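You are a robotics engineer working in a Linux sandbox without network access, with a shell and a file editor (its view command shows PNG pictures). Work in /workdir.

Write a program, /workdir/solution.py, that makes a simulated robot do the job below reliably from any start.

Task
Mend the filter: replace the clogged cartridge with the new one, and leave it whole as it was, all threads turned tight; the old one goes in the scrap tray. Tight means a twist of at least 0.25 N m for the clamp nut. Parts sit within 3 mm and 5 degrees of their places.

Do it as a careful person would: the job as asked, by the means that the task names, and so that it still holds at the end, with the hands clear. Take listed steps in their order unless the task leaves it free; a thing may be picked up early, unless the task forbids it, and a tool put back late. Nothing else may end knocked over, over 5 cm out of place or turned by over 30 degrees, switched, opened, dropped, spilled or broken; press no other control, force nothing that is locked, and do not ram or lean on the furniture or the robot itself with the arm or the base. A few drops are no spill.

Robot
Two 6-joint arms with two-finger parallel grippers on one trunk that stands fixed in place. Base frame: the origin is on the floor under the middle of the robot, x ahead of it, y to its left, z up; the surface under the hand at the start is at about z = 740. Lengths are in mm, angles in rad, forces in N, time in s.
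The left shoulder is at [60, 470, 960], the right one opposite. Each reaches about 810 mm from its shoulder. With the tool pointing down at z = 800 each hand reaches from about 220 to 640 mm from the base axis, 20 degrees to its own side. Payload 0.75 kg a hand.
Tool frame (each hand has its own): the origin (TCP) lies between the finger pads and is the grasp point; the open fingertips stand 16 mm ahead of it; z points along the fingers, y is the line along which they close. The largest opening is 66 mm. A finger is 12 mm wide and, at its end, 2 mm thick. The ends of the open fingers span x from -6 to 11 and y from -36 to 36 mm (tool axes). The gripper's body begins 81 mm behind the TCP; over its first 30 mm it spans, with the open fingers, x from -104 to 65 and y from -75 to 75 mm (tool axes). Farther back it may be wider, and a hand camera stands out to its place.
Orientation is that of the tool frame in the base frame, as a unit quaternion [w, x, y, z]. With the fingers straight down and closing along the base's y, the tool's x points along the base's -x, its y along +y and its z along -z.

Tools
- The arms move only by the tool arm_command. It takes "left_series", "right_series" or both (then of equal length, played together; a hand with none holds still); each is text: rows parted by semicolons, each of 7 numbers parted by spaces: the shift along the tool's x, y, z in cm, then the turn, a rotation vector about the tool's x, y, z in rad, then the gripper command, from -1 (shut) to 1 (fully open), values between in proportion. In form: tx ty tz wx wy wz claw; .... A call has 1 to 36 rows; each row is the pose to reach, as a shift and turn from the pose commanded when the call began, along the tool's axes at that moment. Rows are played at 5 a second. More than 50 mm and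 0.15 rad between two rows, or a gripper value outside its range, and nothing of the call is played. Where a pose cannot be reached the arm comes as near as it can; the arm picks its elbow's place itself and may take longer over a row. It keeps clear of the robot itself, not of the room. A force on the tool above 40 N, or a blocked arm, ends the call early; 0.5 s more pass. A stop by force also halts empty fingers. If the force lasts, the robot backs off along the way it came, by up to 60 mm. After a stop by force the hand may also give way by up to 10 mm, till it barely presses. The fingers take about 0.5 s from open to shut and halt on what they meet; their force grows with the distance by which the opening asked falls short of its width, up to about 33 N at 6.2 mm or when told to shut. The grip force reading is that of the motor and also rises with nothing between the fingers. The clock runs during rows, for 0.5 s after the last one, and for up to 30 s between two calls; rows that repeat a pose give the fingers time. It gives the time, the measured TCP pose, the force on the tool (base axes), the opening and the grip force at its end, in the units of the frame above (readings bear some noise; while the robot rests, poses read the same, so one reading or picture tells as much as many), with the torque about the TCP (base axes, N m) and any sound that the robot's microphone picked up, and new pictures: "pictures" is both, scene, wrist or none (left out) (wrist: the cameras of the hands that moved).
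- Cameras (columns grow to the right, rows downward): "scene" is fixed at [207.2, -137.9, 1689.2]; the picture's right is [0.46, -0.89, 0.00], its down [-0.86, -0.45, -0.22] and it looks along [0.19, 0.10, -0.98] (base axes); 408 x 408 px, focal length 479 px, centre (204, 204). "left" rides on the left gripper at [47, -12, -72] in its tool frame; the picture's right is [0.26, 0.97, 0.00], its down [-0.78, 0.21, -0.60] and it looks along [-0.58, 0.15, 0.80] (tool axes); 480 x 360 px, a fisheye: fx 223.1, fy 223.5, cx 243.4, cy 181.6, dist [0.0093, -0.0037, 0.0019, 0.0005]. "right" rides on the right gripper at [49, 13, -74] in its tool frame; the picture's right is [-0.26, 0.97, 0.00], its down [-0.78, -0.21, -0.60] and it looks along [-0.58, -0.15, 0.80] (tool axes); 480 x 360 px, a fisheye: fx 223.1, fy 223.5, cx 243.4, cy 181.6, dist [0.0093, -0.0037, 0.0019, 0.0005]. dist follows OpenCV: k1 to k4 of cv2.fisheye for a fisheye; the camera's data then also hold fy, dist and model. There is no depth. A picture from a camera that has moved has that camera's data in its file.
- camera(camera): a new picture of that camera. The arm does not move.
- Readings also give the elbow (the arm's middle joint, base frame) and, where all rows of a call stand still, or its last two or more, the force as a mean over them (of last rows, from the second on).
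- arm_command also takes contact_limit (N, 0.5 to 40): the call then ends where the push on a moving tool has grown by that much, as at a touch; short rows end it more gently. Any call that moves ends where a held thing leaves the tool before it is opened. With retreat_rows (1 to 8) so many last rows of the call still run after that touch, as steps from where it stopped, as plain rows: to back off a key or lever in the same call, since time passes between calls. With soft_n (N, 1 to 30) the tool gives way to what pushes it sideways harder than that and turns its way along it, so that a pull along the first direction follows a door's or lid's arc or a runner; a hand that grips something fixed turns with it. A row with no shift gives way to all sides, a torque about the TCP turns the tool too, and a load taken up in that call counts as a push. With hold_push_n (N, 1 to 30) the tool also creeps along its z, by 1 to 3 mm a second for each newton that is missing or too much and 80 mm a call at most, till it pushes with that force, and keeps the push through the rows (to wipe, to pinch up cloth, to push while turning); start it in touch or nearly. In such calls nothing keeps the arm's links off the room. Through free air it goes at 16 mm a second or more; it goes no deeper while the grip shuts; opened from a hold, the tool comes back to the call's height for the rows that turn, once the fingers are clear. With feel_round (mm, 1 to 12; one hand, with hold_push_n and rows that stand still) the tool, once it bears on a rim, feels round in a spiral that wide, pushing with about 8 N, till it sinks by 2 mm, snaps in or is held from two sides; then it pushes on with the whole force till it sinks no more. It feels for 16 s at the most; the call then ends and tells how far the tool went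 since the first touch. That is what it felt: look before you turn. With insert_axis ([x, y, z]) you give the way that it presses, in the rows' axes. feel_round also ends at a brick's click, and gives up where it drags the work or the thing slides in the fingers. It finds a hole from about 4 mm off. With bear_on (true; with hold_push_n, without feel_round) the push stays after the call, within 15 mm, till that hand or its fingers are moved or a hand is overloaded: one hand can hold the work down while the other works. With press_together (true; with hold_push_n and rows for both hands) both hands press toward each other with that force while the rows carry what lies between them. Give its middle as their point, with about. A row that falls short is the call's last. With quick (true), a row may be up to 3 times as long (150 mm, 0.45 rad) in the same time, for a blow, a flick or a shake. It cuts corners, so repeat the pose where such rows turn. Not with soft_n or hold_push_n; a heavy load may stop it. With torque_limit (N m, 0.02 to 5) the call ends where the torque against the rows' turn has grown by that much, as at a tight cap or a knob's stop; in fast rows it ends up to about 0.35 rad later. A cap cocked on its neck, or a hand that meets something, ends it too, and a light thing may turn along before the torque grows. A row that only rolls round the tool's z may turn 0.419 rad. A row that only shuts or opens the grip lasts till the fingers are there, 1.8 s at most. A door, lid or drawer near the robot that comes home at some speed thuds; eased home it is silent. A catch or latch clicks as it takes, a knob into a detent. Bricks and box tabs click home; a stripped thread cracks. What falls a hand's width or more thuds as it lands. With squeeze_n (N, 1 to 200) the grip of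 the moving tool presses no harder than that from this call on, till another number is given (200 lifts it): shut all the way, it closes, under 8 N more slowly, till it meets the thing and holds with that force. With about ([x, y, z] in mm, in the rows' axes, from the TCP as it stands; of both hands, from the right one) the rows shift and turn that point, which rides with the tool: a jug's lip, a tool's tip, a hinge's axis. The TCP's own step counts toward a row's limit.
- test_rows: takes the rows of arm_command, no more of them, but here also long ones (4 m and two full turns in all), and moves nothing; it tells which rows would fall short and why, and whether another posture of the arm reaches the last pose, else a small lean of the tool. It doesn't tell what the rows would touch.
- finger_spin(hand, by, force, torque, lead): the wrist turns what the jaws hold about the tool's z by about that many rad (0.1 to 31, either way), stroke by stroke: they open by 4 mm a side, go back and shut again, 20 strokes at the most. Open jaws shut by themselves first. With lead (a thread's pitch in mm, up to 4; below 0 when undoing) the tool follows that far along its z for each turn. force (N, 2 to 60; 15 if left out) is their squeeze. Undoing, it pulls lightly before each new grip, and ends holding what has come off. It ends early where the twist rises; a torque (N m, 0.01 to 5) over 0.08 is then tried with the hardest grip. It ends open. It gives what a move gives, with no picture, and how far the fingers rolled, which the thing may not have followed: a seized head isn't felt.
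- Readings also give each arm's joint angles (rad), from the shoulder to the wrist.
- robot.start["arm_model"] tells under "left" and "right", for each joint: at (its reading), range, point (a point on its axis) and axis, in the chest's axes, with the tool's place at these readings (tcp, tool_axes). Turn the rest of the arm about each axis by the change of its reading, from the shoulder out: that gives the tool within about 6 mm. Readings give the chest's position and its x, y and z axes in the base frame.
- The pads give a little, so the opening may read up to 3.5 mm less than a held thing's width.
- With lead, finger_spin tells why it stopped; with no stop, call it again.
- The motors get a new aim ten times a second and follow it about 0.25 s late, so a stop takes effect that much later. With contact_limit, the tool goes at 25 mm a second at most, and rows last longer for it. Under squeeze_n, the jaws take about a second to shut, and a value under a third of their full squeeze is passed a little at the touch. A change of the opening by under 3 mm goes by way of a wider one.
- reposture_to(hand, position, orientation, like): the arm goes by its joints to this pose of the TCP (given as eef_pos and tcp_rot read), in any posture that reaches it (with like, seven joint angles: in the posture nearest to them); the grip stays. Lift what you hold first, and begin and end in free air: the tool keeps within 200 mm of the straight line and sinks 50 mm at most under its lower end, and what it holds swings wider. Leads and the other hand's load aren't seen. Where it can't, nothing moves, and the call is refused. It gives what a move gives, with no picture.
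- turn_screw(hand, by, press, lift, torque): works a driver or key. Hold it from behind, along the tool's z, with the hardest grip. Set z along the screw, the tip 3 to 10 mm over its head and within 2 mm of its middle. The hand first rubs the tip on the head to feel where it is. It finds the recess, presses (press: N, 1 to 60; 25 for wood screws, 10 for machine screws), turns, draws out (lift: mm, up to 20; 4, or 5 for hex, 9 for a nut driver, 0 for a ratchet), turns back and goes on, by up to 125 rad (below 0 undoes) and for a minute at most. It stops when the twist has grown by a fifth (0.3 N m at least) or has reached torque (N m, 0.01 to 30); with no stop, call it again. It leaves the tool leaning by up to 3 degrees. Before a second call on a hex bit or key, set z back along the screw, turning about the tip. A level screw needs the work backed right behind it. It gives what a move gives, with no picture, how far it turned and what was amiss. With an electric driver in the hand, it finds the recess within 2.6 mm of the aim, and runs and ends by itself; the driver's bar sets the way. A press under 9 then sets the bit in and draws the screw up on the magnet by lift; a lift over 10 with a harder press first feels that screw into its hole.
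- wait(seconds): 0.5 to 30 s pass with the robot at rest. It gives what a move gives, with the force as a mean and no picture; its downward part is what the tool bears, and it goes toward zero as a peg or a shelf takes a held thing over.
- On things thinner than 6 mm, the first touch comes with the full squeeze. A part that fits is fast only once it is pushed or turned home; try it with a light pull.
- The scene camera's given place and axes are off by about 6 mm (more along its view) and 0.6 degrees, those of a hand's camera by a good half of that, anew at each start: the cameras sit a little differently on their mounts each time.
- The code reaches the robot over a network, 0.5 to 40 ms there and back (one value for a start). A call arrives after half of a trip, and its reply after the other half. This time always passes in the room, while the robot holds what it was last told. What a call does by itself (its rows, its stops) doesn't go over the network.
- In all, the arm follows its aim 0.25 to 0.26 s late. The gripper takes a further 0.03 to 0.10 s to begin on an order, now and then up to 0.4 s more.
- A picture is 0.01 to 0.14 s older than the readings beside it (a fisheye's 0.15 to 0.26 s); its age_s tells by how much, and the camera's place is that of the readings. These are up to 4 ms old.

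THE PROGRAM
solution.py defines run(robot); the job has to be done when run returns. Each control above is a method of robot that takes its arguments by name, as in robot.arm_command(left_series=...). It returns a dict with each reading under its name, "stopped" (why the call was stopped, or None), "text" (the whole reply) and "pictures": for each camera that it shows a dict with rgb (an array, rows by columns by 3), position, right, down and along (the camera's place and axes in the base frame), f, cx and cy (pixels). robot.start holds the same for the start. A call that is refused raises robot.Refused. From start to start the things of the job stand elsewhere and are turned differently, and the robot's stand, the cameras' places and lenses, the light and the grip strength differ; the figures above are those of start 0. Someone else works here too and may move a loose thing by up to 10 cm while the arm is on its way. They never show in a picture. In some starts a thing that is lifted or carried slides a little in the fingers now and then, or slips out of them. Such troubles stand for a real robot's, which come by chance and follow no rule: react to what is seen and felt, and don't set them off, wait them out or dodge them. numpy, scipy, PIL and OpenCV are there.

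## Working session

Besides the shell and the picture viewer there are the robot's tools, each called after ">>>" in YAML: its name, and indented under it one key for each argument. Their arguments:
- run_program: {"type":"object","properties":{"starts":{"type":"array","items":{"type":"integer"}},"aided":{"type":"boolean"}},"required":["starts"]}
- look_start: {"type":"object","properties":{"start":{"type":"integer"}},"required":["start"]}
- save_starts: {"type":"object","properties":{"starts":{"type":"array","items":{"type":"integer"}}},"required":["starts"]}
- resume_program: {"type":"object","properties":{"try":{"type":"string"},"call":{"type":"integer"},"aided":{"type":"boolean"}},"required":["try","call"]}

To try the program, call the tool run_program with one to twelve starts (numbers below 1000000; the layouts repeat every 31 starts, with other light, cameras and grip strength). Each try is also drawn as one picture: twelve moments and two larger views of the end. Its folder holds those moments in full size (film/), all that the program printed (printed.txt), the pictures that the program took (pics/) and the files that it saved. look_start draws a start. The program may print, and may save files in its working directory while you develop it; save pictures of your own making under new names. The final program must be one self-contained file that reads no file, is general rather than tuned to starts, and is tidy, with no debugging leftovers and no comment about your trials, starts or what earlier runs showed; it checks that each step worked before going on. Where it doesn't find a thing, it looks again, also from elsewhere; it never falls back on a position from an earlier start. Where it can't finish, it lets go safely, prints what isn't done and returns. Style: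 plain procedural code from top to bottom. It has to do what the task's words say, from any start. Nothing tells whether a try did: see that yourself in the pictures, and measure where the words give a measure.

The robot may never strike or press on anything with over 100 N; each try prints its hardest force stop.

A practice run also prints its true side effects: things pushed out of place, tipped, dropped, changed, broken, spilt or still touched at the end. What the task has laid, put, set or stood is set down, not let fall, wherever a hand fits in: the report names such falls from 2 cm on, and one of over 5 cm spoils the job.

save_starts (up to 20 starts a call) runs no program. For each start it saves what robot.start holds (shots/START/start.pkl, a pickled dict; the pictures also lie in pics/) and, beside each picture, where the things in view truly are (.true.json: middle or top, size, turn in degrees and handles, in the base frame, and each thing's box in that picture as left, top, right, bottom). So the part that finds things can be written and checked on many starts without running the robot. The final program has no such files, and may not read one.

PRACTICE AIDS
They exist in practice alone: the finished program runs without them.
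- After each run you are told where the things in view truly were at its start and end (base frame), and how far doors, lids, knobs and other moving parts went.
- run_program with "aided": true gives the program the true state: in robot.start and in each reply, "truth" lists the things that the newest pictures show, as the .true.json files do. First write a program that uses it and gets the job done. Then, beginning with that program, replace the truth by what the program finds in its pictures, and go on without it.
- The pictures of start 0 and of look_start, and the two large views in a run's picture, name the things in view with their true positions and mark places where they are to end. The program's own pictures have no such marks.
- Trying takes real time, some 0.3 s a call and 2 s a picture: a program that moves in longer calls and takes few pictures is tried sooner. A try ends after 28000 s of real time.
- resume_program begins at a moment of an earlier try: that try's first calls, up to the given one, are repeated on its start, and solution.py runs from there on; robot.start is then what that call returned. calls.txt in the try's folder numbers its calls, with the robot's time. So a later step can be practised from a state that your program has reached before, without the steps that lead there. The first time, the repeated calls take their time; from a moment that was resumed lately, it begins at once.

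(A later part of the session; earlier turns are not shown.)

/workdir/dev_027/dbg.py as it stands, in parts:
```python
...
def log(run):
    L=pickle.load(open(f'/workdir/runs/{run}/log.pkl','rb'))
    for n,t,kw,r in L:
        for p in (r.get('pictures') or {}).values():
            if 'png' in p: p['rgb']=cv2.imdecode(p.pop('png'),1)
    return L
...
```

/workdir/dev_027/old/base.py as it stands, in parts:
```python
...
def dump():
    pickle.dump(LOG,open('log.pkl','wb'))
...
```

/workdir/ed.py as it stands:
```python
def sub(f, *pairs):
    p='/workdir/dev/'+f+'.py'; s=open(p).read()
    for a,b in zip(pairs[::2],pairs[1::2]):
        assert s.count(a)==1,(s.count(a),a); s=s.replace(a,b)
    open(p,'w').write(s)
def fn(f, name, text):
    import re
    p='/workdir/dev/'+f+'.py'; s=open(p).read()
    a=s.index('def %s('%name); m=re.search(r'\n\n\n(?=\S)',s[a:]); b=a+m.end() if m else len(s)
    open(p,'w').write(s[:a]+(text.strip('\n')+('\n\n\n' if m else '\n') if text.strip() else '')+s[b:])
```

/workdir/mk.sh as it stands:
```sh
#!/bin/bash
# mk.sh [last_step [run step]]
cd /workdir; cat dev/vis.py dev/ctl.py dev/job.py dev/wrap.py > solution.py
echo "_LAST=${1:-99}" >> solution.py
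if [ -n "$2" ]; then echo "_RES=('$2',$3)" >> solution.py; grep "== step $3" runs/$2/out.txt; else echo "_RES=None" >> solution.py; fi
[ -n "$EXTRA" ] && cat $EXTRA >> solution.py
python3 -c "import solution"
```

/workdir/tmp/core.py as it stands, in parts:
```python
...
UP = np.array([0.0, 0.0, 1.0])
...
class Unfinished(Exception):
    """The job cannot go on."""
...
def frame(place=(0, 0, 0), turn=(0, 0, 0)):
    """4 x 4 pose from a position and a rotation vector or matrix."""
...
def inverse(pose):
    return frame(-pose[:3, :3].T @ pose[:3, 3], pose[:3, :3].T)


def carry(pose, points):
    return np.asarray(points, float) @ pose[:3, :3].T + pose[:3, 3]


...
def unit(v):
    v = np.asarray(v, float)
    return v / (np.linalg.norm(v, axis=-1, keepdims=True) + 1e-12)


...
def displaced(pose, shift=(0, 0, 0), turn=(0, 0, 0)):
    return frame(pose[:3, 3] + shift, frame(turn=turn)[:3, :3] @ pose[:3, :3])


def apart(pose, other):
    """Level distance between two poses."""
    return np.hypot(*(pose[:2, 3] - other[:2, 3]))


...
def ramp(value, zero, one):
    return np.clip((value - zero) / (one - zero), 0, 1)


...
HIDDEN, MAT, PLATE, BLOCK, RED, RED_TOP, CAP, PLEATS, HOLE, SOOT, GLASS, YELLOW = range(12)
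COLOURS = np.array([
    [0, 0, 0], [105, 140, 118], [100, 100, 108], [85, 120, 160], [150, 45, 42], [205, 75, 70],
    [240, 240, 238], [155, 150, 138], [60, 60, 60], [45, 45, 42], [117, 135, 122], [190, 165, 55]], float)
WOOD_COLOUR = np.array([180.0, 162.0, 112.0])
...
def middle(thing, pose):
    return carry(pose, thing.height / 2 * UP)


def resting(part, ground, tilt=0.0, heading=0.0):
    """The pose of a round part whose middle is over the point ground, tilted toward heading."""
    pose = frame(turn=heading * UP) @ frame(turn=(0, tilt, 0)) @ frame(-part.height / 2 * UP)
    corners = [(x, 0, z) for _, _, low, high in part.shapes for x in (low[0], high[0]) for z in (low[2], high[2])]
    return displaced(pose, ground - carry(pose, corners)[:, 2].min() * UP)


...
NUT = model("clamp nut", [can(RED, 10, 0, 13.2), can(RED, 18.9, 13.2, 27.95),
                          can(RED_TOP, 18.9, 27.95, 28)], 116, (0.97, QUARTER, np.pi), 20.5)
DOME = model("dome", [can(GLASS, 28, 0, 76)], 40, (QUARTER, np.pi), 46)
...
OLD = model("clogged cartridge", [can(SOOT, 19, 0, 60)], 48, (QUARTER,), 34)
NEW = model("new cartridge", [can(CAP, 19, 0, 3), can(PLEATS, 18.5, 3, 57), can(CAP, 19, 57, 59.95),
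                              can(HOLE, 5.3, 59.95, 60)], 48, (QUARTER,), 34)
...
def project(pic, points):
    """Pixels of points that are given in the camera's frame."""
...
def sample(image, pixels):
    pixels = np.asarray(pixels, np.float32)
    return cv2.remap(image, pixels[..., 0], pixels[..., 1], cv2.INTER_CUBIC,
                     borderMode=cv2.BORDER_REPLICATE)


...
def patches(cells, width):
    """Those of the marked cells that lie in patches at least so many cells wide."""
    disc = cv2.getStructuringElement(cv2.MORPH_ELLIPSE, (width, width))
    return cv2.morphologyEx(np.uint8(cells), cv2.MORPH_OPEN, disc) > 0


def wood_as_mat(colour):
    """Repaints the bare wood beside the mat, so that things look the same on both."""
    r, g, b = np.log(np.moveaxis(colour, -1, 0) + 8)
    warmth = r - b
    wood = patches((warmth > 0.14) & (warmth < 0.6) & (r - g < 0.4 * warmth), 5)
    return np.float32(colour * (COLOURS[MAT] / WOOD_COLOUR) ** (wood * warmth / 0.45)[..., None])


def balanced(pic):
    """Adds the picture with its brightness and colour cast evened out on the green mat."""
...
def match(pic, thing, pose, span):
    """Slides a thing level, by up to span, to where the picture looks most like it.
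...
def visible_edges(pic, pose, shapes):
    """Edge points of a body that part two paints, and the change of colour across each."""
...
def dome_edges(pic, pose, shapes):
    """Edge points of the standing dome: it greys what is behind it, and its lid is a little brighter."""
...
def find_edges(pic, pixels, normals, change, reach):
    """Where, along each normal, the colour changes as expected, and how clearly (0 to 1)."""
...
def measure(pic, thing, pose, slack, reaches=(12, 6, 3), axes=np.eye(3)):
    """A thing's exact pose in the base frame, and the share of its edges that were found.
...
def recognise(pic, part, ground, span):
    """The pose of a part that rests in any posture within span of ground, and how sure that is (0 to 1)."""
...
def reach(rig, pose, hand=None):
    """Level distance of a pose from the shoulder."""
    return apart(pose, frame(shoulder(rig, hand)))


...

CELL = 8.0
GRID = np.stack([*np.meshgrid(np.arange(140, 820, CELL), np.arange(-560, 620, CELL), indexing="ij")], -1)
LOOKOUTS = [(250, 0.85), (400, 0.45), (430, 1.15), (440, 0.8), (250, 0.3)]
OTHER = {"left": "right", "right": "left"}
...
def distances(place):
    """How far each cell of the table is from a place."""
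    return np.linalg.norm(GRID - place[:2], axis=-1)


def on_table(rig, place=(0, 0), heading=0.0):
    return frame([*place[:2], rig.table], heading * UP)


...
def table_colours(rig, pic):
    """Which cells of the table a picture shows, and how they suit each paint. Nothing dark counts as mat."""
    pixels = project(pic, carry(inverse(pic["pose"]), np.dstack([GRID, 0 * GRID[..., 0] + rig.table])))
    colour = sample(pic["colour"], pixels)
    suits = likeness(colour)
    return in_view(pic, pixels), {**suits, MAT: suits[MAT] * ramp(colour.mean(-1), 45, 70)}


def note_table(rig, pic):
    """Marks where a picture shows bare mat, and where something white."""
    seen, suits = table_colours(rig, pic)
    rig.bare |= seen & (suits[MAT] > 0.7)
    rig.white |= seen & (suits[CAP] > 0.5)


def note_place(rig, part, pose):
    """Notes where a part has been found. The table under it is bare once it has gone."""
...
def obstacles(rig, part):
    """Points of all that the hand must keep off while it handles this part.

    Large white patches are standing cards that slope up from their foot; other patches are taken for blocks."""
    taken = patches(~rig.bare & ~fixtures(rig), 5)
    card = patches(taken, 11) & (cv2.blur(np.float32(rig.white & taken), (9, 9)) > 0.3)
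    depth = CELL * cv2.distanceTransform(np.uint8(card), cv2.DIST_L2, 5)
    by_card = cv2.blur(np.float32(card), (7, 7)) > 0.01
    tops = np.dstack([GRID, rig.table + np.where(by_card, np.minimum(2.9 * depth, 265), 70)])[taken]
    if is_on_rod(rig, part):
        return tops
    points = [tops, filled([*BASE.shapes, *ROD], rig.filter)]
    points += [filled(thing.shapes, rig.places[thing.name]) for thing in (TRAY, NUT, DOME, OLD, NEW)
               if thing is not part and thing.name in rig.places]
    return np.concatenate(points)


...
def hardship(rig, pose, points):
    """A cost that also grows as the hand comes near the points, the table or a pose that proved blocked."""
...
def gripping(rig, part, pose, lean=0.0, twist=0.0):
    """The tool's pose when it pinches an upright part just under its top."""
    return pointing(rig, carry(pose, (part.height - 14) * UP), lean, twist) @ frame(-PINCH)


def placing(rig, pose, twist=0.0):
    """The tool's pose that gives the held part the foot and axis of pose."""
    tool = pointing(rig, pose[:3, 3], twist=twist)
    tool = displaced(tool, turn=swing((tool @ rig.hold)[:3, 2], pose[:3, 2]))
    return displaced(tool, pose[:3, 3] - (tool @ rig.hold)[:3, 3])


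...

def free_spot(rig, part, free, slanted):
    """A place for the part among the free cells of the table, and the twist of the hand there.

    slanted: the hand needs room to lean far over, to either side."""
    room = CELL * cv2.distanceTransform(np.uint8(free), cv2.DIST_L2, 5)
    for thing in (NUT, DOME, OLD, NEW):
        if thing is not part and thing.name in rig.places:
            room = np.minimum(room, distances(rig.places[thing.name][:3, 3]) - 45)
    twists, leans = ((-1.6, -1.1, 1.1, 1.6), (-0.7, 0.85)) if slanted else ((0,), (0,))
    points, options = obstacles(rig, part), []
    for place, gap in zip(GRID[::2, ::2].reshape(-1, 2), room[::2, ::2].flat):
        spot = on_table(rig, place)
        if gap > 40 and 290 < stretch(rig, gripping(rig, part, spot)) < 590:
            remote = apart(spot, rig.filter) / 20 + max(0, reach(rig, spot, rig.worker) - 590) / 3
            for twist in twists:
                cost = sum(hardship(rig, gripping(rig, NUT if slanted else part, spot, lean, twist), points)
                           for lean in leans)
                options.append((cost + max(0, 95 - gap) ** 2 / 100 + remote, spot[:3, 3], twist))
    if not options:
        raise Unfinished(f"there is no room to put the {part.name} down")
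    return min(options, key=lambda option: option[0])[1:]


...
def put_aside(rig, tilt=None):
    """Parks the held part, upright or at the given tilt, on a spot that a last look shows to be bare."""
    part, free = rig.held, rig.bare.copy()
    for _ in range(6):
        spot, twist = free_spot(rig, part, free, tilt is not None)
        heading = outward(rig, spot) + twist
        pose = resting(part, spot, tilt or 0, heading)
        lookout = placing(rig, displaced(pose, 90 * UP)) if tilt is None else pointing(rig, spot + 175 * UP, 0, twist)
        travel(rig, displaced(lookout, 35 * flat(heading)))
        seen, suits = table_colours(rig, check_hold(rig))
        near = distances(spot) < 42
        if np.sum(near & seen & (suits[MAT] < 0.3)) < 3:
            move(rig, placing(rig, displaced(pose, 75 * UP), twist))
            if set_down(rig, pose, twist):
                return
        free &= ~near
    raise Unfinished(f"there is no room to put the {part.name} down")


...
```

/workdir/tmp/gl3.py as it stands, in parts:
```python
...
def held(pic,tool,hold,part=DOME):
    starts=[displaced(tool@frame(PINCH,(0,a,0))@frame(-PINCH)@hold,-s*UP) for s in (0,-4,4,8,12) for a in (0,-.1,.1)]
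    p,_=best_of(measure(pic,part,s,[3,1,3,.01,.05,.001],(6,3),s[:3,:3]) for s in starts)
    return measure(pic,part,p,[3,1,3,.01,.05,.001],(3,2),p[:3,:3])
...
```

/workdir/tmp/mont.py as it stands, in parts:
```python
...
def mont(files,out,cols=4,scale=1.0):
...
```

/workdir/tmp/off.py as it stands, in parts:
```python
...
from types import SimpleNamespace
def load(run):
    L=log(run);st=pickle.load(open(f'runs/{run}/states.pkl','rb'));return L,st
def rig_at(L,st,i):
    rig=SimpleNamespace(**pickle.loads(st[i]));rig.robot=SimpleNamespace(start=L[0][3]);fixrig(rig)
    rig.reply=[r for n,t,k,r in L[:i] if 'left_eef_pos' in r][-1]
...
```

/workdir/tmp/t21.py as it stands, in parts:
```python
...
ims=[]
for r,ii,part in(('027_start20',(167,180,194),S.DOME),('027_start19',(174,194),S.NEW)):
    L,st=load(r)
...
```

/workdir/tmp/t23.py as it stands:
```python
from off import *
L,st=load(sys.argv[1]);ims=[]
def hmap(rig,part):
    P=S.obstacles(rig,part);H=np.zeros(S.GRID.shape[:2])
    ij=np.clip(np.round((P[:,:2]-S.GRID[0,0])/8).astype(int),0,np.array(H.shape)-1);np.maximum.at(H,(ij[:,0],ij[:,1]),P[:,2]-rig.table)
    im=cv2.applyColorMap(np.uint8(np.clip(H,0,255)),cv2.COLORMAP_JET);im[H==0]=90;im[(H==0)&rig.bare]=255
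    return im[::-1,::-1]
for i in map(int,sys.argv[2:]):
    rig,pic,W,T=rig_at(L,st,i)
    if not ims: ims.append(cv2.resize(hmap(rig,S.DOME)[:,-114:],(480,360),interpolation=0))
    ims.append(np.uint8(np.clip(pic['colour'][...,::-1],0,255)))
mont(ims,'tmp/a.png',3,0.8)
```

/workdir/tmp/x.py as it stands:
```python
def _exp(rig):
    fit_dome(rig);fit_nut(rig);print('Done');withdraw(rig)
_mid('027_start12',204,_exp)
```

View /workdir/tmp/a.png

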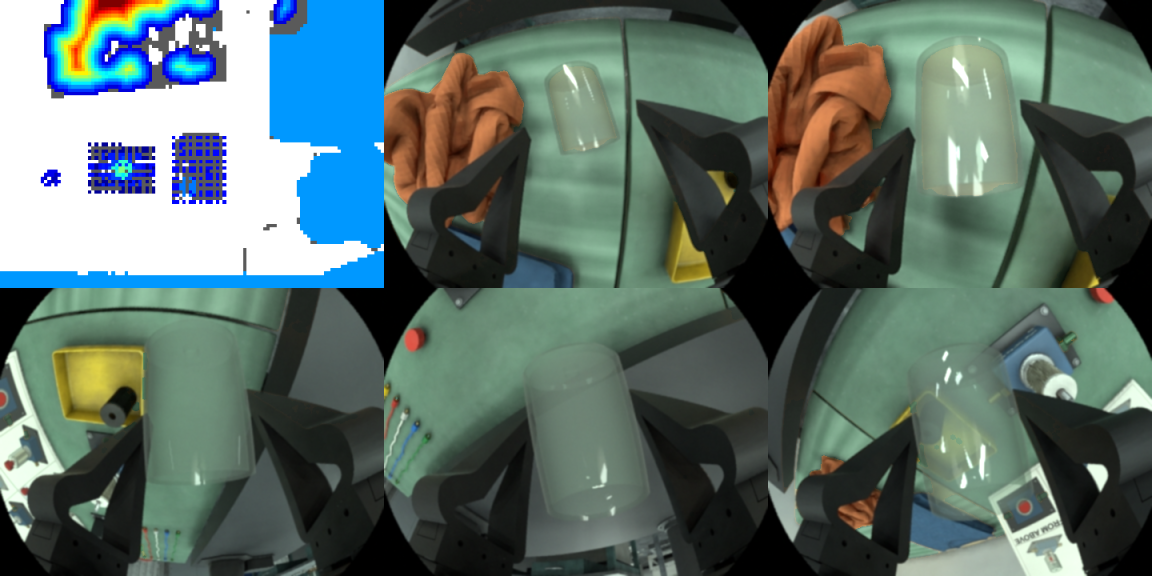

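```bash
cd /workdir && cat > tmp/t24.py <<'E'
from off import *
ims=[]
def one(L,st,i):
    rig,pic,W,T=rig_at(L,st,i)
    px=S.project(pic,S.carry(S.inverse(pic['pose']),np.dstack([S.GRID,0*S.GRID[...,0]+rig.table])))
    col=S.sample(pic['colour'],px);seen,su=S.table_colours(rig,pic)
    r,g,b=np.log(np.moveaxis(np.maximum(col,0),-1,0)+8);gr=g-(r+b)/2;li=col.mean(-1)
    c=seen&rig.white&(S.GRID[...,0]>640)&(li>120);m=seen&rig.bare&(S.GRID[...,0]<560)&(su[S.MAT]>.7)&(S.GRID[...,1]>-200)
    if c.sum()>20: print(i,'card',np.percentile(gr[c],[50,90]),np.percentile(li[c],[10,50]).round(),'mat',np.percentile(gr[m],[3,10,50]),np.percentile(li[m],[50,97]).round(),(c&(su[S.MAT]>.7)).sum())
    im=np.uint8(np.clip(col[...,::-1],0,255));im[~seen]=(80,0,80)
    b=np.uint8(255*(seen&(su[S.MAT]>0.7)))[...,None].repeat(3,2)
    ims.append(cv2.resize(np.vstack([im[::-1,::-1],b[::-1,::-1]]),None,fx=2,fy=2,interpolation=0))
L,st=load('028_start12')
for i in (44,47,50,53,56,59,62,65): one(L,st,i)
mont(ims,'tmp/a.png',4,1)
for r in('027_start12','027_start13','027_start19'):
    L,st=load(r);print(r)
    for i in [i for i in st if 20<i<36]: one(L,st,i)
E
python3 tmp/t24.py
```

```text
44 card [0.07 0.09] [134. 228.] mat [0.19 0.2  0.21] [123. 132.] 45
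47 card [0.07 0.09] [140. 230.] mat [0.19 0.19 0.21] [122. 134.] 15
50 card [0.07 0.1 ] [143. 229.] mat [0.19 0.2  0.22] [121. 133.] 14
53 card [0.07 0.08] [142. 230.] mat [0.19 0.2  0.21] [122. 133.] 42
56 card [0.08 0.1 ] [144. 225.] mat [0.19 0.2  0.22] [122. 132.] 15
59 card [0.07 0.13] [132. 226.] mat [0.18 0.2  0.22] [120. 134.] 74
62 card [0.06 0.07] [138. 227.] mat [0.18 0.19 0.21] [122. 132.] 12
65 card [0.07 0.09] [140. 231.] mat [0.16 0.19 0.22] [126. 136.] 34
027_start12
23 card [0.07 0.09] [159. 222.] mat [0.19 0.2  0.22] [123. 135.] 17
26 card [0.07 0.09] [154. 233.] mat [0.18 0.21 0.22] [126. 134.] 14
27 card [0.08 0.09] [146. 247.] mat [0.19 0.2  0.21] [122. 134.] 45
30 card [0.06 0.07] [192. 236.] mat [0.18 0.19 0.21] [123. 132.] 2
027_start13
23 card [0.07 0.08] [175. 238.] mat [0.16 0.19 0.21] [126. 143.] 9
26 card [0.07 0.08] [182. 238.] mat [0.18 0.19 0.21] [125. 142.] 23
29 card [0.07 0.08] [168. 237.] mat [0.18 0.2  0.21] [125. 141.] 16
30 card [0.08 0.09] [142. 233.] mat [0.2  0.21 0.22] [124. 136.] 25
33 card [0.07 0.07] [143. 204.] mat [0.18 0.19 0.2 ] [125. 137.] 0
027_start19
23 card [0.07 0.08] [171. 230.] mat [0.17 0.19 0.21] [125. 139.] 0
26 card [0.08 0.08] [165. 229.] mat [0.19 0.2  0.21] [125. 136.] 2
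29 card [0.07 0.08] [153. 228.] mat [0.16 0.19 0.22] [124. 138.] 0
30 card [0.07 0.21] [128. 230.] mat [0.18 0.2  0.22] [122. 136.] 120
33 card [0.08 0.09] [130. 145.] mat [0.18 0.2  0.21] [124. 137.] 0
```

View /workdir/tmp/a.png

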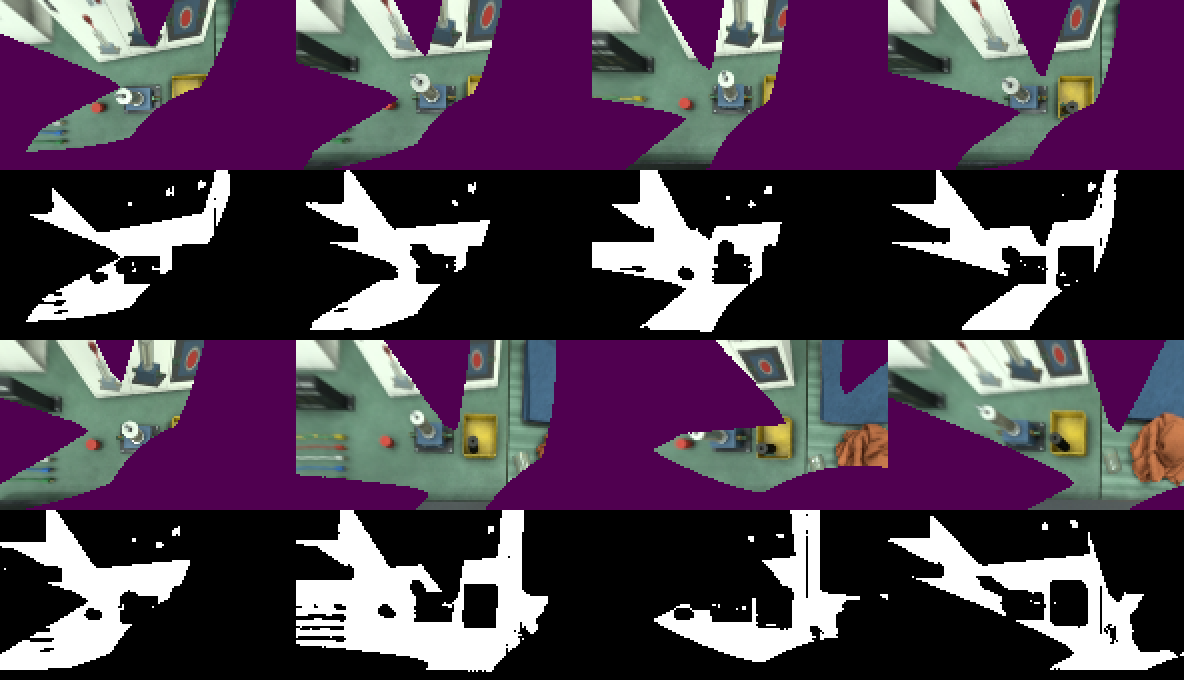

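```bash
cd /workdir && cat > tmp/e14.py <<'E'
import sys; sys.path.insert(0,'/workdir')
from ed import *
fn('job','note_table','''
def note_table(rig, pic):
    """Marks where a picture shows a stretch of bare mat, and where something white."""
    seen, suits = table_colours(rig, pic)
    _, regions = cv2.connectedComponents(np.uint8(seen & (suits[MAT] > 0.7)))
    rig.bare |= (regions > 0) & (np.bincount(regions.ravel())[regions] > 120)
    rig.white |= seen & (suits[CAP] > 0.5)
''')
fn('job','free_spot','''
def free_spot(rig, free, slanted):
    """A place for the held part among the free cells of the table, and the twist of the hand there.

    slanted: the hand needs room to lean far over, to either side."""
    room = CELL * cv2.distanceTransform(np.uint8(free), cv2.DIST_L2, 5)
    for thing in (NUT, DOME, OLD, NEW):
        if thing.name in rig.places:
            room = np.minimum(room, distances(middle(thing, rig.places[thing.name])) - 45)
    points, options = obstacles(rig, rig.held), []
    for place, gap in zip(GRID[::2, ::2].reshape(-1, 2), room[::2, ::2].flat):
        spot = on_table(rig, place)
        if gap < 40 or not 290 < reach(rig, spot) < 590:
            continue
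        bother = max(0, 95 - gap) ** 2 / 100 + apart(spot, rig.filter) / 20
        if slanted:
            costs = {twist: sum(hardship(rig, gripping(rig, NUT, displaced(spot, (rig.held.radius - 19) * UP), lean, twist),
                                         points) for lean in (-0.7, 0.85)) for twist in (-1.6, -1.1, 1.1, 1.6)}
        else:
            costs = {0: hardship(rig, placing(rig, spot), points)}
            bother += max(0, reach(rig, spot, rig.worker) - 590) / 3
        options += [(cost + bother, spot[:3, 3], twist) for twist, cost in costs.items() if cost < 100]
    if not options:
        raise Unfinished(f"there is no room to put the {rig.held.name} down")
    return min(options, key=lambda option: option[0])[1:]
''')
sub('job','free_spot(rig, part, free, tilt is not None)','free_spot(rig, free, tilt is not None)',
'''            costs = {twist: sum(hardship(rig, gripping(rig, NUT, displaced(spot, (rig.held.radius - 19) * UP), lean, twist),
                                         points) for lean in (-0.7, 0.85)) for twist in (-1.6, -1.1, 1.1, 1.6)}
''','''            costs = {twist: sum(hardship(rig, gripping(rig, NUT, spot, lean, twist), points) for lean in (-0.7, 0.85))
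                     for twist in (-1.6, -1.1, 1.1, 1.6)}
''',
'if np.sum(near & seen & (suits[MAT] < 0.3)) < 3:','if not (near & patches(seen & (suits[MAT] < 0.3), 3)).any():',
'''    tops = np.dstack([GRID, rig.table + np.where(by_card, np.minimum(2.9 * depth, 265), 70)])[taken]
''','''    heights = np.select([by_card, GRID[..., 0] < TRUNK_FRONT], [np.minimum(2.9 * depth, 265), 125], 70)
    tops = np.dstack([GRID, rig.table + heights])[taken | (GRID[..., 0] < TRUNK_FRONT)]
''','CELL = 8.0\n','CELL = 8.0\nTRUNK_FRONT = 150.0\n')
E
python3 tmp/e14.py; cat > tmp/t25.py <<'E'
from off import *
L,st=load('028_start12');ims=[]
for i in (78,82,131,229,234,300):
    rig,pic,W,T=rig_at(L,st,i);t=T['filter dome']
    hd={78:17,82:17,131:17,229:-57,234:-57,300:-56}[i]
    e=S.resting(S.DOME,S.carry(S.inverse(W),[*t['centre'][:2],740]),S.QUARTER,np.radians(hd))
    p,s=S.measure(pic,S.DOME,e,S.RESTING);print(i,round(s,2),S.middle(S.DOME,p)-S.middle(S.DOME,e))
    hp=dict(pic,colour=121*pic['colour']/(pic['colour'].mean(-1,keepdims=True)+1))
    im=np.uint8(np.clip((hp['colour'][...,::-1]-121)*4+128,0,255)).copy()
    for q,c in((e,(255,0,0)),(p,(0,0,255))):
        for a in S.visible_edges(pic,S.inverse(pic['pose'])@q,S.DOME.shapes)[1]: cv2.circle(im,tuple(np.round(a).astype(int)),0,c,-1)
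    ims.append(cv2.resize(im[20:270,150:350],None,fx=2,fy=2,interpolation=0))
mont(ims,'tmp/a.png',3,1)
E
python3 tmp/t25.py
```

```text
78 0.41 [3.89 4.39 0.15]
82 0.29 [-2.48  4.34 -0.09]
131 0.28 [-0.69 -1.5  -0.01]
229 0.48 [ 2.77 -3.47  0.01]
234 0.0 [ 0. -0.  0.]
300 0.22 [ 1.65 -1.1   0.02]
```

View /workdir/tmp/a.png

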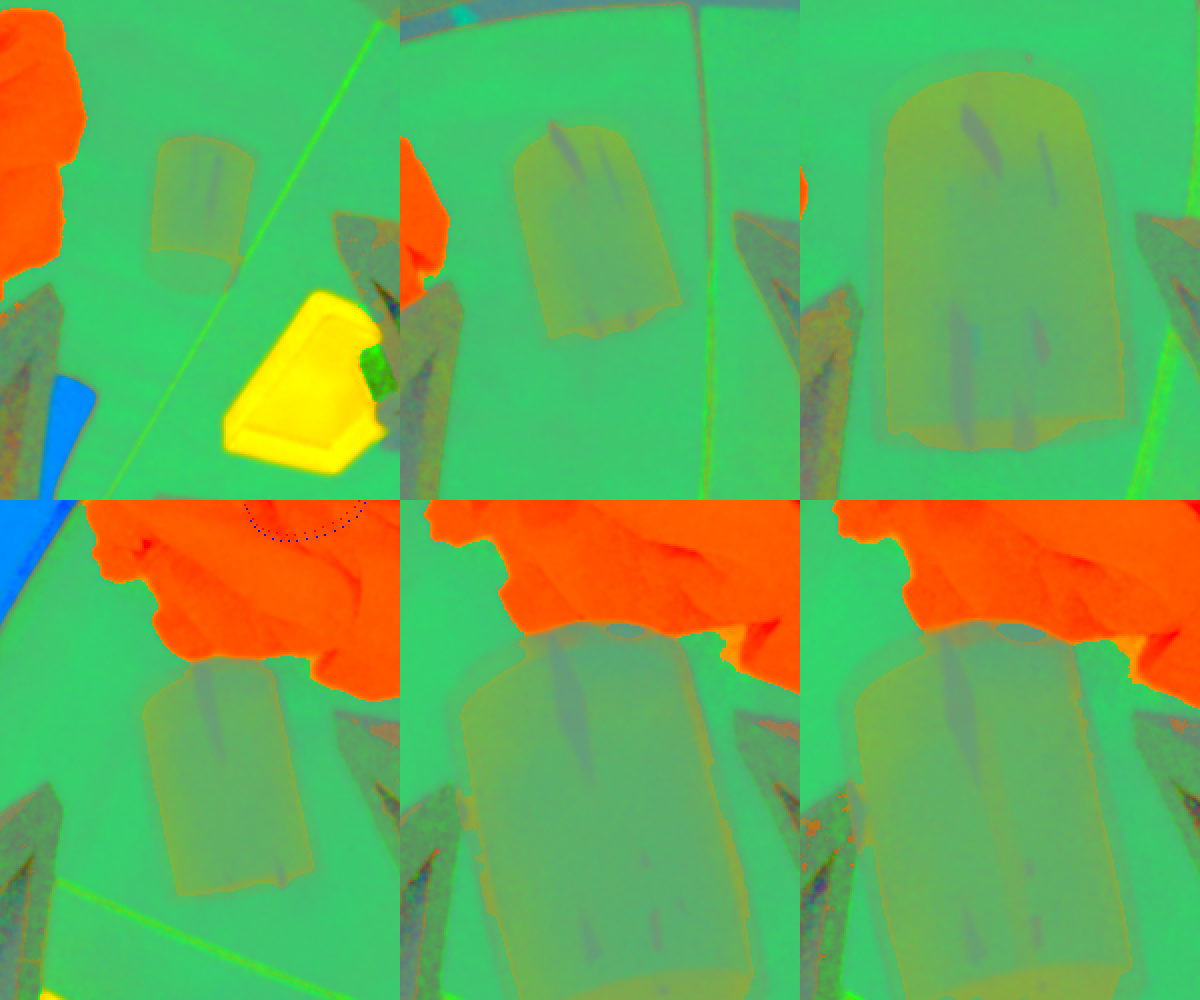

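```bash
cd /workdir && python3 - <<'E'
from ed import *
fn('vis','wood_as_mat','''
def wood_as_mat(colour):
    """Repaints the bare wood beside the mat, also where it shows through the dome, so that both look alike."""
    r, g, b = np.log(np.moveaxis(colour, -1, 0) + 8)
    warmth = np.where((r > b) & (r - b < 0.6) & (r - g < 0.4 * (r - b)), r - b, 0)
    by_wood = ramp(cv2.blur(np.float32(patches(warmth > 0.32, 9)), (81, 81)), 0.02, 0.15)
    return np.float32(colour * (COLOURS[MAT] / WOOD_COLOUR) ** (by_wood * warmth / 0.45)[..., None])
''')
s=open('tmp/off.py').read()
s=s.replace("def load(run):\n    L=log(run);","def load(run):\n    L=log(run);ck=pickle.load(open(f'runs/{run}/ck.pkl','rb'))\n    if not ck: L[0][3].pop('truth',0)\n    ")
open('tmp/off.py','w').write(s)
E
python3 tmp/t25.py; cat tmp/t9.py
```

```text
78 0.78 [ 5.11 -2.52 -0.17]
82 0.28 [-1.03  0.34 -0.04]
131 0.4 [-1.51 -3.29 -0.31]
229 0.59 [-2.52 -2.95 -0.15]
234 0.66 [-2.86 -4.45  1.64]
300 0.38 [-3.71 -2.53 -1.18]
from off import *
import glob,time
from multiprocessing import Pool
np.set_printoptions(precision=0,suppress=True)
N={'dome':'filter dome'}
def f(run):
    cv2.setNumThreads(1)
    L,st=load(run);out=[]
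    idx=[i for i in st if i>100 and any(k in L[i][1] for k in('look_for','look_at'))and 'seat_gap' not in L[i][1]][:40]
    for i in idx:
        rig,pic,W,T=rig_at(L,st,i)
        if 'fingers' not in pic or 'overviews' in L[i][1]: continue
        tool=S.tool_pose(rig);aim=tool[:3,3]+tool[:3,2]*(rig.table+30-tool[2,3])/tool[2,2]
        for part in [getattr(S,a) for a in sys.argv[1:]]:
            t=T.get(N.get(part.name,part.name))
            for span in (20,50,110):
                p,s=S.recognise(pic,part,S.ground(rig,aim),span)
                if not S.can_rest(rig,part,p): continue
                m=S.carry(W,S.middle(part,p));e=np.linalg.norm(m-t['centre']) if t else 999
                tilt=np.degrees(np.arccos(np.clip(p[2,2],-1,1)))
                out.append((run,i,part.name,span,s,e,tilt,t and t['tilt'],m))
    return out
if __name__=='__main__':
    R=sum(Pool(2).map(f,[r[5:] for r in sorted(glob.glob('runs/02[12]_*'))],1),[])
    pickle.dump(R,open('tmp/R.pkl','wb'))
    for n in ('clamp nut','dome','new cartridge','clogged cartridge'):
        X=[r for r in R if r[2]==n]
        good={}
        for r in X:
            if r[5]<5: good[r[:2]]=max(good.get(r[:2],0),r[4])
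        print(n,'true',np.round(100*np.sort(list(good.values()))))
        for r in sorted([r for r in X if r[5]>=5 or (abs(r[6]-r[7])>20 and n in('dome','clamp nut'))],key=lambda r:-r[4])[:6]: print('   false',r[0],r[1],r[3],'%.2f err %.0f tilt %.0f/%s'%r[4:8],r[8])
```

View /workdir/tmp/a.png

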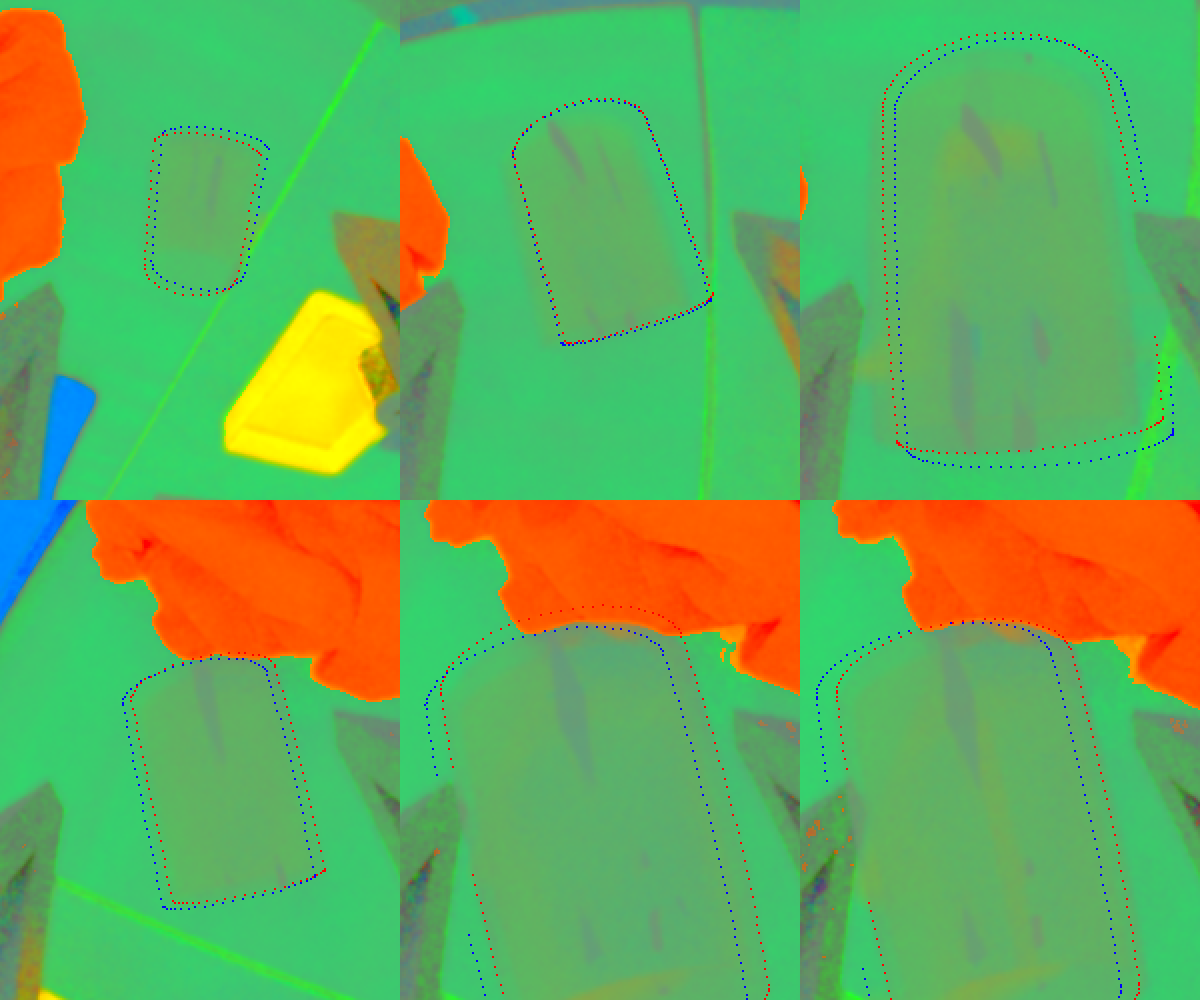

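```bash
cd /workdir && EXTRA=tmp/x.py ./mk.sh; nproc
```

```text
2
```

>>> resume_program:
  try: "027_start12"
  call: 204
  aided: true

```text
start 12: the program ran to its end; ended at 567 s after 229 calls; force stops 0; side effects: none; picture: runs/029_start12/film.png
truly, at the start (base frame, mm): new cartridge middle [514.0, -12.0, 770.0], turned 98.0 degrees; filter dome middle [415.0, 60.0, 818.0], turned -90.0 degrees; clamp nut middle [415.0, 60.0, 870.0], turned -90.0 degrees; clogged cartridge middle [415.0, 60.0, 818.0], turned -90.0 degrees; scrap top [415.0, -120.0, 744.0], turned -90.0 degrees; scrap tray middle [415.0, -120.0, 757.0], turned -90.0 degrees
truly, at the end (base frame, mm): 
 again: the dome is not where it was.
Trying again: the dome is not where it was.
Trying again: the dome is not where it was.
Trying again: the dome is not where it was.
Trying again: the dome is not where it was.
Trying again: the dome is not where it was.
Trying again: the dome is not where it was.
Trying again: the dome is not where it was.
Stopped: the dome keeps getting lost. Not done: test.
```

```bash
cd /workdir && sed -n '/other arm/,$p' runs/029_start12/out.txt | grep -v -E "settle|lower_to|ease_down|measure|seat_gap" | sed 's/ F \[[^]]*\]//; s/ foot .*//' | uniq | cut -c1-130 | head -24; python3 tmp/t23.py 029_start12 $(grep -E "look_again" runs/029_start12/out.txt | head -2 | sed 's/#\([0-9]*\).*/\1/')
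```

```text
Trying the other arm: the left hand does not find the dome.
#75 recognise 0.00 dome at [307.2  89.3 776.9] tilt 0 hd 0 err [ -7.8 370.3   7.9] tilt 90
#75 recognise 0.00 dome at [202.8 136.7 776.9] tilt 0 hd 0 err [-112.2  417.7    7.9] tilt 90
#75 recognise 0.00 dome at [203.  139.8 776.9] tilt 0 hd 0 err [-112.   420.8    7.9] tilt 90
#79 search 0.91 dome at [ 305.2 -282.   776.9] tilt 0 hd 0 err [-9.8 -1.   7.9] tilt 90
#82 recognise 0.54 dome at [ 315.9 -281.   766.8] tilt 90 hd -162 err [ 0.9 -0.  -2.2] tilt 90
#82 plan_grip lean 0.75 twist -0.31 stretch 466 cost 19
#86 recognise 0.51 dome at [ 313.3 -284.6  766.8] tilt 90 hd 19 err [-1.7 -3.6 -2.2] tilt 90
#91 look_again dome at [ 311.  -285.7  766.6] tilt 90 hd 17 err [-4.  -4.7 -2.4] tilt 90
#92 close_on t401 tcp [ 325.5 -280.8  775.6] ax [-37.2 -12.5] op 56.1
#92 free_spot [ 284.  -192.   738.9] twist 1.1
#97 check_hold [32.3  0.  43.4] [-41.6  -0. ] dome at [ 270.7 -161.4  904. ] tilt 46 hd 116 err [-3.3 -1.4  2. ] tilt 134
#104 let_go t420 tcp [ 286.4 -209.1  834.5] ax [-18.   37.5] op 66.2
#104 plan_grip lean 0.00 twist 0.00 stretch 358 cost 0
#110 recognise 0.39 dome at [ 281.4 -185.1  776.7] tilt 180 hd 110 err [-1.6  0.9 -2.3] tilt 177
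#110 plan_grip lean 0.75 twist 0.91 stretch 463 cost 29
#115 recognise 0.28 dome at [ 273.9 -189.8  767.1] tilt 90 hd -180 err [ -9.1  -3.8 -11.9] tilt 177
#115 recognise 0.25 dome at [ 276.9 -182.6  776.7] tilt 180 hd -82 err [-6.1  3.4 -2.3] tilt 177
#117 look_again RAISED the dome is not where it was t436 tcp [ 276.7 -160.   841.4] ax [ 10.7 -37.5] op 66.2
Trying again: the dome is not where it was.
#126 recognise 0.40 dome at [ 281.6 -184.4  777.2] tilt 180 hd 153 err [-1.4  1.6 -1.8] tilt 177
#126 plan_grip lean 0.75 twist 0.91 stretch 464 cost 28
#131 recognise 0.28 dome at [ 273.9 -190.1  766.8] tilt 90 hd -1 err [ -9.1  -4.1 -12.2] tilt 177
#131 recognise 0.28 dome at [ 277.2 -182.9  776.4] tilt 180 hd -84 err [-5.8  3.1 -2.6] tilt 177
```

View /workdir/tmp/a.png

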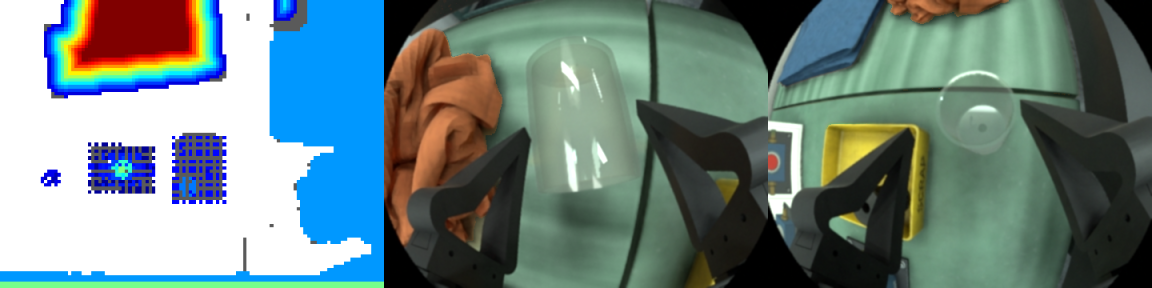

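```bash
cd /workdir && cat > tmp/ds.py <<'E'
from off import *
import glob
D=[]
for r in [os.path.basename(x) for k in('020','021','022','023','025','028','029','03') for x in sorted(glob.glob(f'runs/{k}*'))]:
    try: L,st=load(r)
    except Exception: continue
    nup=0
    for i in st:
        tag=L[i][1]
        if L[i][2]['camera']=='scene' or 'overviews' in tag or 'seat_gap' in tag or 'look_' not in tag: continue
        if not ('dome' in tag.split('/transfer')[0]): continue
        t=[t for t in L[i][3].get('truth',[]) if t['name']=='filter dome']
        if not t: continue
        t=t[0];rig,pic,W,T=rig_at(L,st,i)
        if r[:3] in('028','029'):
            F=rig.filter if rig.filter[0,0]>0 else rig.filter@S.frame(turn=np.pi*S.UP);W=S.frame([415,60,740])@S.inverse(F)
        c=S.carry(S.inverse(W),t['centre']);loc=S.carry(S.inverse(pic['pose']),c)
        if np.linalg.norm(loc)>330 or loc[2]<0.6*np.linalg.norm(loc): continue
        if t['tilt']<10:
            nup+=1
            if nup>3: continue
        pic.pop('colour');rig.robot=None;rig.reply=None
        D.append(dict(run=r,i=i,tag=tag.split('/')[-3]+'/'+tag.split('/')[-2],pic=pic,c=c,t=t,table=rig.table,exp=rig.places.get('dome')))
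pickle.dump(D,open('tmp/D.pkl','wb'))
print(len(D),[(k,sum(abs(d['t']['tilt']-k)<20 for d in D)) for k in(0,90,180)]);print(D[-1]['t'],[d['t'] for d in D if d['t']['tilt']==90][0])
print([(d['run'][4:],d['i']) for d in D if d['t']['tilt']>160])
E
python3 tmp/ds.py; cat > tmp/dd.py <<'E'
from off import *
D=pickle.load(open('tmp/D.pkl','rb'))
def P(d):
    p=d['pic'];return dict(S.balanced(p),pose=p['pose'])
def crop(pic,c,size=50,out=240,gain=2.5):
    eye=pic['pose'][:3,3];z=S.unit(c-eye);x=S.unit(np.cross(z,S.UP));y=np.cross(z,x)
    s=np.linspace(-size,size,out);pts=c+s[None,:,None]*x+s[:,None,None]*y
    im=S.sample(pic['colour'],S.project(pic,S.carry(S.inverse(pic['pose']),pts)))
    def to(q):
        q=np.asarray(q)-eye;q=q*(np.linalg.norm(c-eye)/(q@z))[...,None];return np.stack([q@x,q@y],-1)/size*out/2+out/2
    return np.uint8(np.clip((im[...,::-1]-125)*gain+128,0,255)).copy(),to
E
cat > tmp/t26.py <<'E'
from dd import *
X=[d for d in D if d['t']['tilt']>160];seen={};ims=[]
for d in X:
    seen[d['run']]=seen.get(d['run'],0)+1
    if seen[d['run']]>4: continue
    im,to=crop(P(d),d['c'],55);cv2.putText(im,'%s %d'%(d['run'][:3]+d['run'][9:],d['i']),(2,12),0,.4,(0,255,255));ims.append(im)
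mont(ims[:20],'tmp/a.png',5,1)
E
python3 tmp/t26.py
```

```text
204 [(0, 110), (90, 87), (180, 7)]
{'name': 'filter dome', 'centre': [315.0, -281.0, 769.0], 'size': [58.0, 58.0, 76.0], 'yaw': -73.0, 'tilt': 90, 'foot_top_z': [734.0, 803.0]} {'name': 'filter dome', 'centre': [331.0, 14.0, 769.0], 'size': [58.0, 58.0, 76.0], 'yaw': -146.0, 'tilt': 90, 'foot_top_z': [728.0, 809.0]}
[('start100', 291), ('start100', 297), ('start100', 305), ('start100', 316), ('start100', 346), ('start12', 156), ('start12', 163)]
```

View /workdir/tmp/a.png

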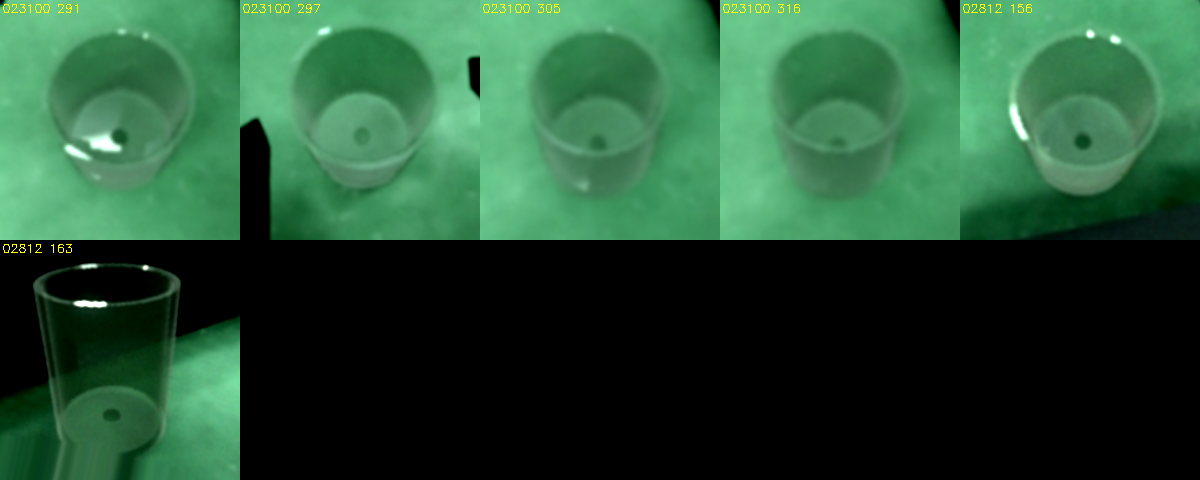

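```bash
cd /workdir && cat > tmp/ds2.py <<'E'
from off import *
D=pickle.load(open('tmp/D.pkl','rb'));have={(d['run'],d['i']) for d in D}
for r,lo,hi,c,F0 in(('029_start12',105,135,[283,-186,779],(415,60)),('028_start12',150,170,[222.5,17,778],(415,60)),('027_start20',123,136,[234.5,0.3,778],None),('023_start100',285,350,None,(415,60))):
    L,st=load(r)
    for i in st:
        tag=L[i][1]
        if not lo<i<hi or (r,i) in have or L[i][2]['camera']=='scene' or 'overviews' in tag or 'seat_gap' in tag or 'look_' not in tag: continue
        rig,pic,W,T=rig_at(L,st,i)
        if c is None: c=[d['t']['centre'] for d in D if d['run']==r and d['t']['tilt']>160][0]
        if F0:
            F=rig.filter if rig.filter[0,0]>0 else rig.filter@S.frame(turn=np.pi*S.UP);cc=S.carry(S.inverse(S.frame([*F0,740])@S.inverse(F)),c)
        else: cc=np.array(c)-S.UP
        loc=S.carry(S.inverse(pic['pose']),cc)
        if np.linalg.norm(loc)>330 or loc[2]<0.6*np.linalg.norm(loc): continue
        pic.pop('colour');D.append(dict(run=r,i=i,tag='',pic=pic,c=cc,t=dict(tilt=180,centre=c),table=rig.table,exp=rig.places.get('dome')))
pickle.dump(D,open('tmp/D.pkl','wb'))
E
python3 tmp/ds2.py; cat > tmp/t27.py <<'E'
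from dd import *
X=[d for d in D if d['t']['tilt']>160];ims=[]
for d in X:
    pic=P(d);im,to=crop(pic,d['c'],55,290);e=S.resting(S.DOME,np.array([*d['c'][:2],d['table']]),np.pi)
    g,sc=S.match(pic,S.DOME,S.match(pic,S.DOME,e,20)[0],10);p,s=S.measure(pic,S.DOME,e,S.RESTING);p2,s2=S.measure(pic,S.DOME,g,S.RESTING)
    r,su=S.recognise(pic,S.DOME,np.array([*d['c'][:2],d['table']]),20)
    print(d['run'],d['i'],'score %.2f off %.1f | from true %.2f off %.1f | from guess %.2f off %.1f | rec %.2f tilt %.0f'%(sc,S.apart(g,e),s,S.apart(p,e),s2,S.apart(p2,e),su,np.degrees(np.arccos(r[2,2]))))
    Pt,px,n,ch=S.dome_edges(pic,S.inverse(pic['pose'])@p,S.DOME.shapes);f,c=S.find_edges(pic,px,n,ch,3)
    for q,a,b,cc in zip(to(S.carry(p,Pt)),px,f,c): cv2.circle(im,tuple(np.round(q).astype(int)),1,(0,255,255) if np.hypot(*(a-b))<1.2 and cc>.2 else (0,0,255),-1)
    cv2.putText(im,'%s %d'%(d['run'][:3]+d['run'][9:],d['i']),(2,12),0,.4,(0,255,255));ims.append(im)
mont(ims[:2]+ims[5:15],'tmp/a.png',4,1)
E
python3 tmp/t27.py
```

```text
023_start100 291 score 0.79 off 0.0 | from true 0.50 off 0.3 | from guess 0.50 off 0.3 | rec 0.39 tilt 180
023_start100 297 score 0.64 off 13.5 | from true 0.55 off 1.1 | from guess 0.18 off 3.1 | rec 0.14 tilt 90
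023_start100 305 score 0.70 off 4.8 | from true 0.53 off 1.1 | from guess 0.53 off 1.4 | rec 0.37 tilt 180
023_start100 316 score 0.69 off 7.7 | from true 0.55 off 1.1 | from guess 0.57 off 1.2 | rec 0.39 tilt 180
023_start100 346 score 0.35 off 43.5 | from true 0.64 off 1.1 | from guess 0.00 off 43.5 | rec 0.00 tilt 0
028_start12 156 score 0.79 off 6.7 | from true 0.56 off 1.9 | from guess 0.57 off 2.3 | rec 0.45 tilt 180
028_start12 163 score 0.61 off 4.6 | from true 0.69 off 4.4 | from guess 0.67 off 4.4 | rec 0.41 tilt 180
029_start12 110 score 0.79 off 0.0 | from true 0.49 off 1.0 | from guess 0.49 off 1.0 | rec 0.39 tilt 180
029_start12 115 score 0.78 off 3.2 | from true 0.33 off 4.9 | from guess 0.37 off 5.0 | rec 0.29 tilt 180
029_start12 117 score 0.78 off 3.2 | from true 0.35 off 5.0 | from guess 0.34 off 5.2 | rec 0.26 tilt 180
029_start12 126 score 0.76 off 0.0 | from true 0.53 off 0.2 | from guess 0.53 off 0.2 | rec 0.40 tilt 180
029_start12 131 score 0.79 off 3.2 | from true 0.35 off 4.5 | from guess 0.34 off 4.6 | rec 0.27 tilt 180
029_start12 133 score 0.78 off 3.2 | from true 0.33 off 4.7 | from guess 0.34 off 4.9 | rec 0.28 tilt 90
028_start12 169 score 0.71 off 46.2 | from true 0.33 off 5.1 | from guess 0.08 off 45.7 | rec 0.18 tilt 90
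027_start20 125 score 0.77 off 0.0 | from true 0.60 off 1.3 | from guess 0.60 off 1.3 | rec 0.46 tilt 180
027_start20 129 score 0.68 off 9.0 | from true 0.73 off 1.2 | from guess 0.65 off 1.5 | rec 0.43 tilt 180
027_start20 135 score 0.73 off 0.0 | from true 0.53 off 0.4 | from guess 0.53 off 0.4 | rec 0.36 tilt 180
```

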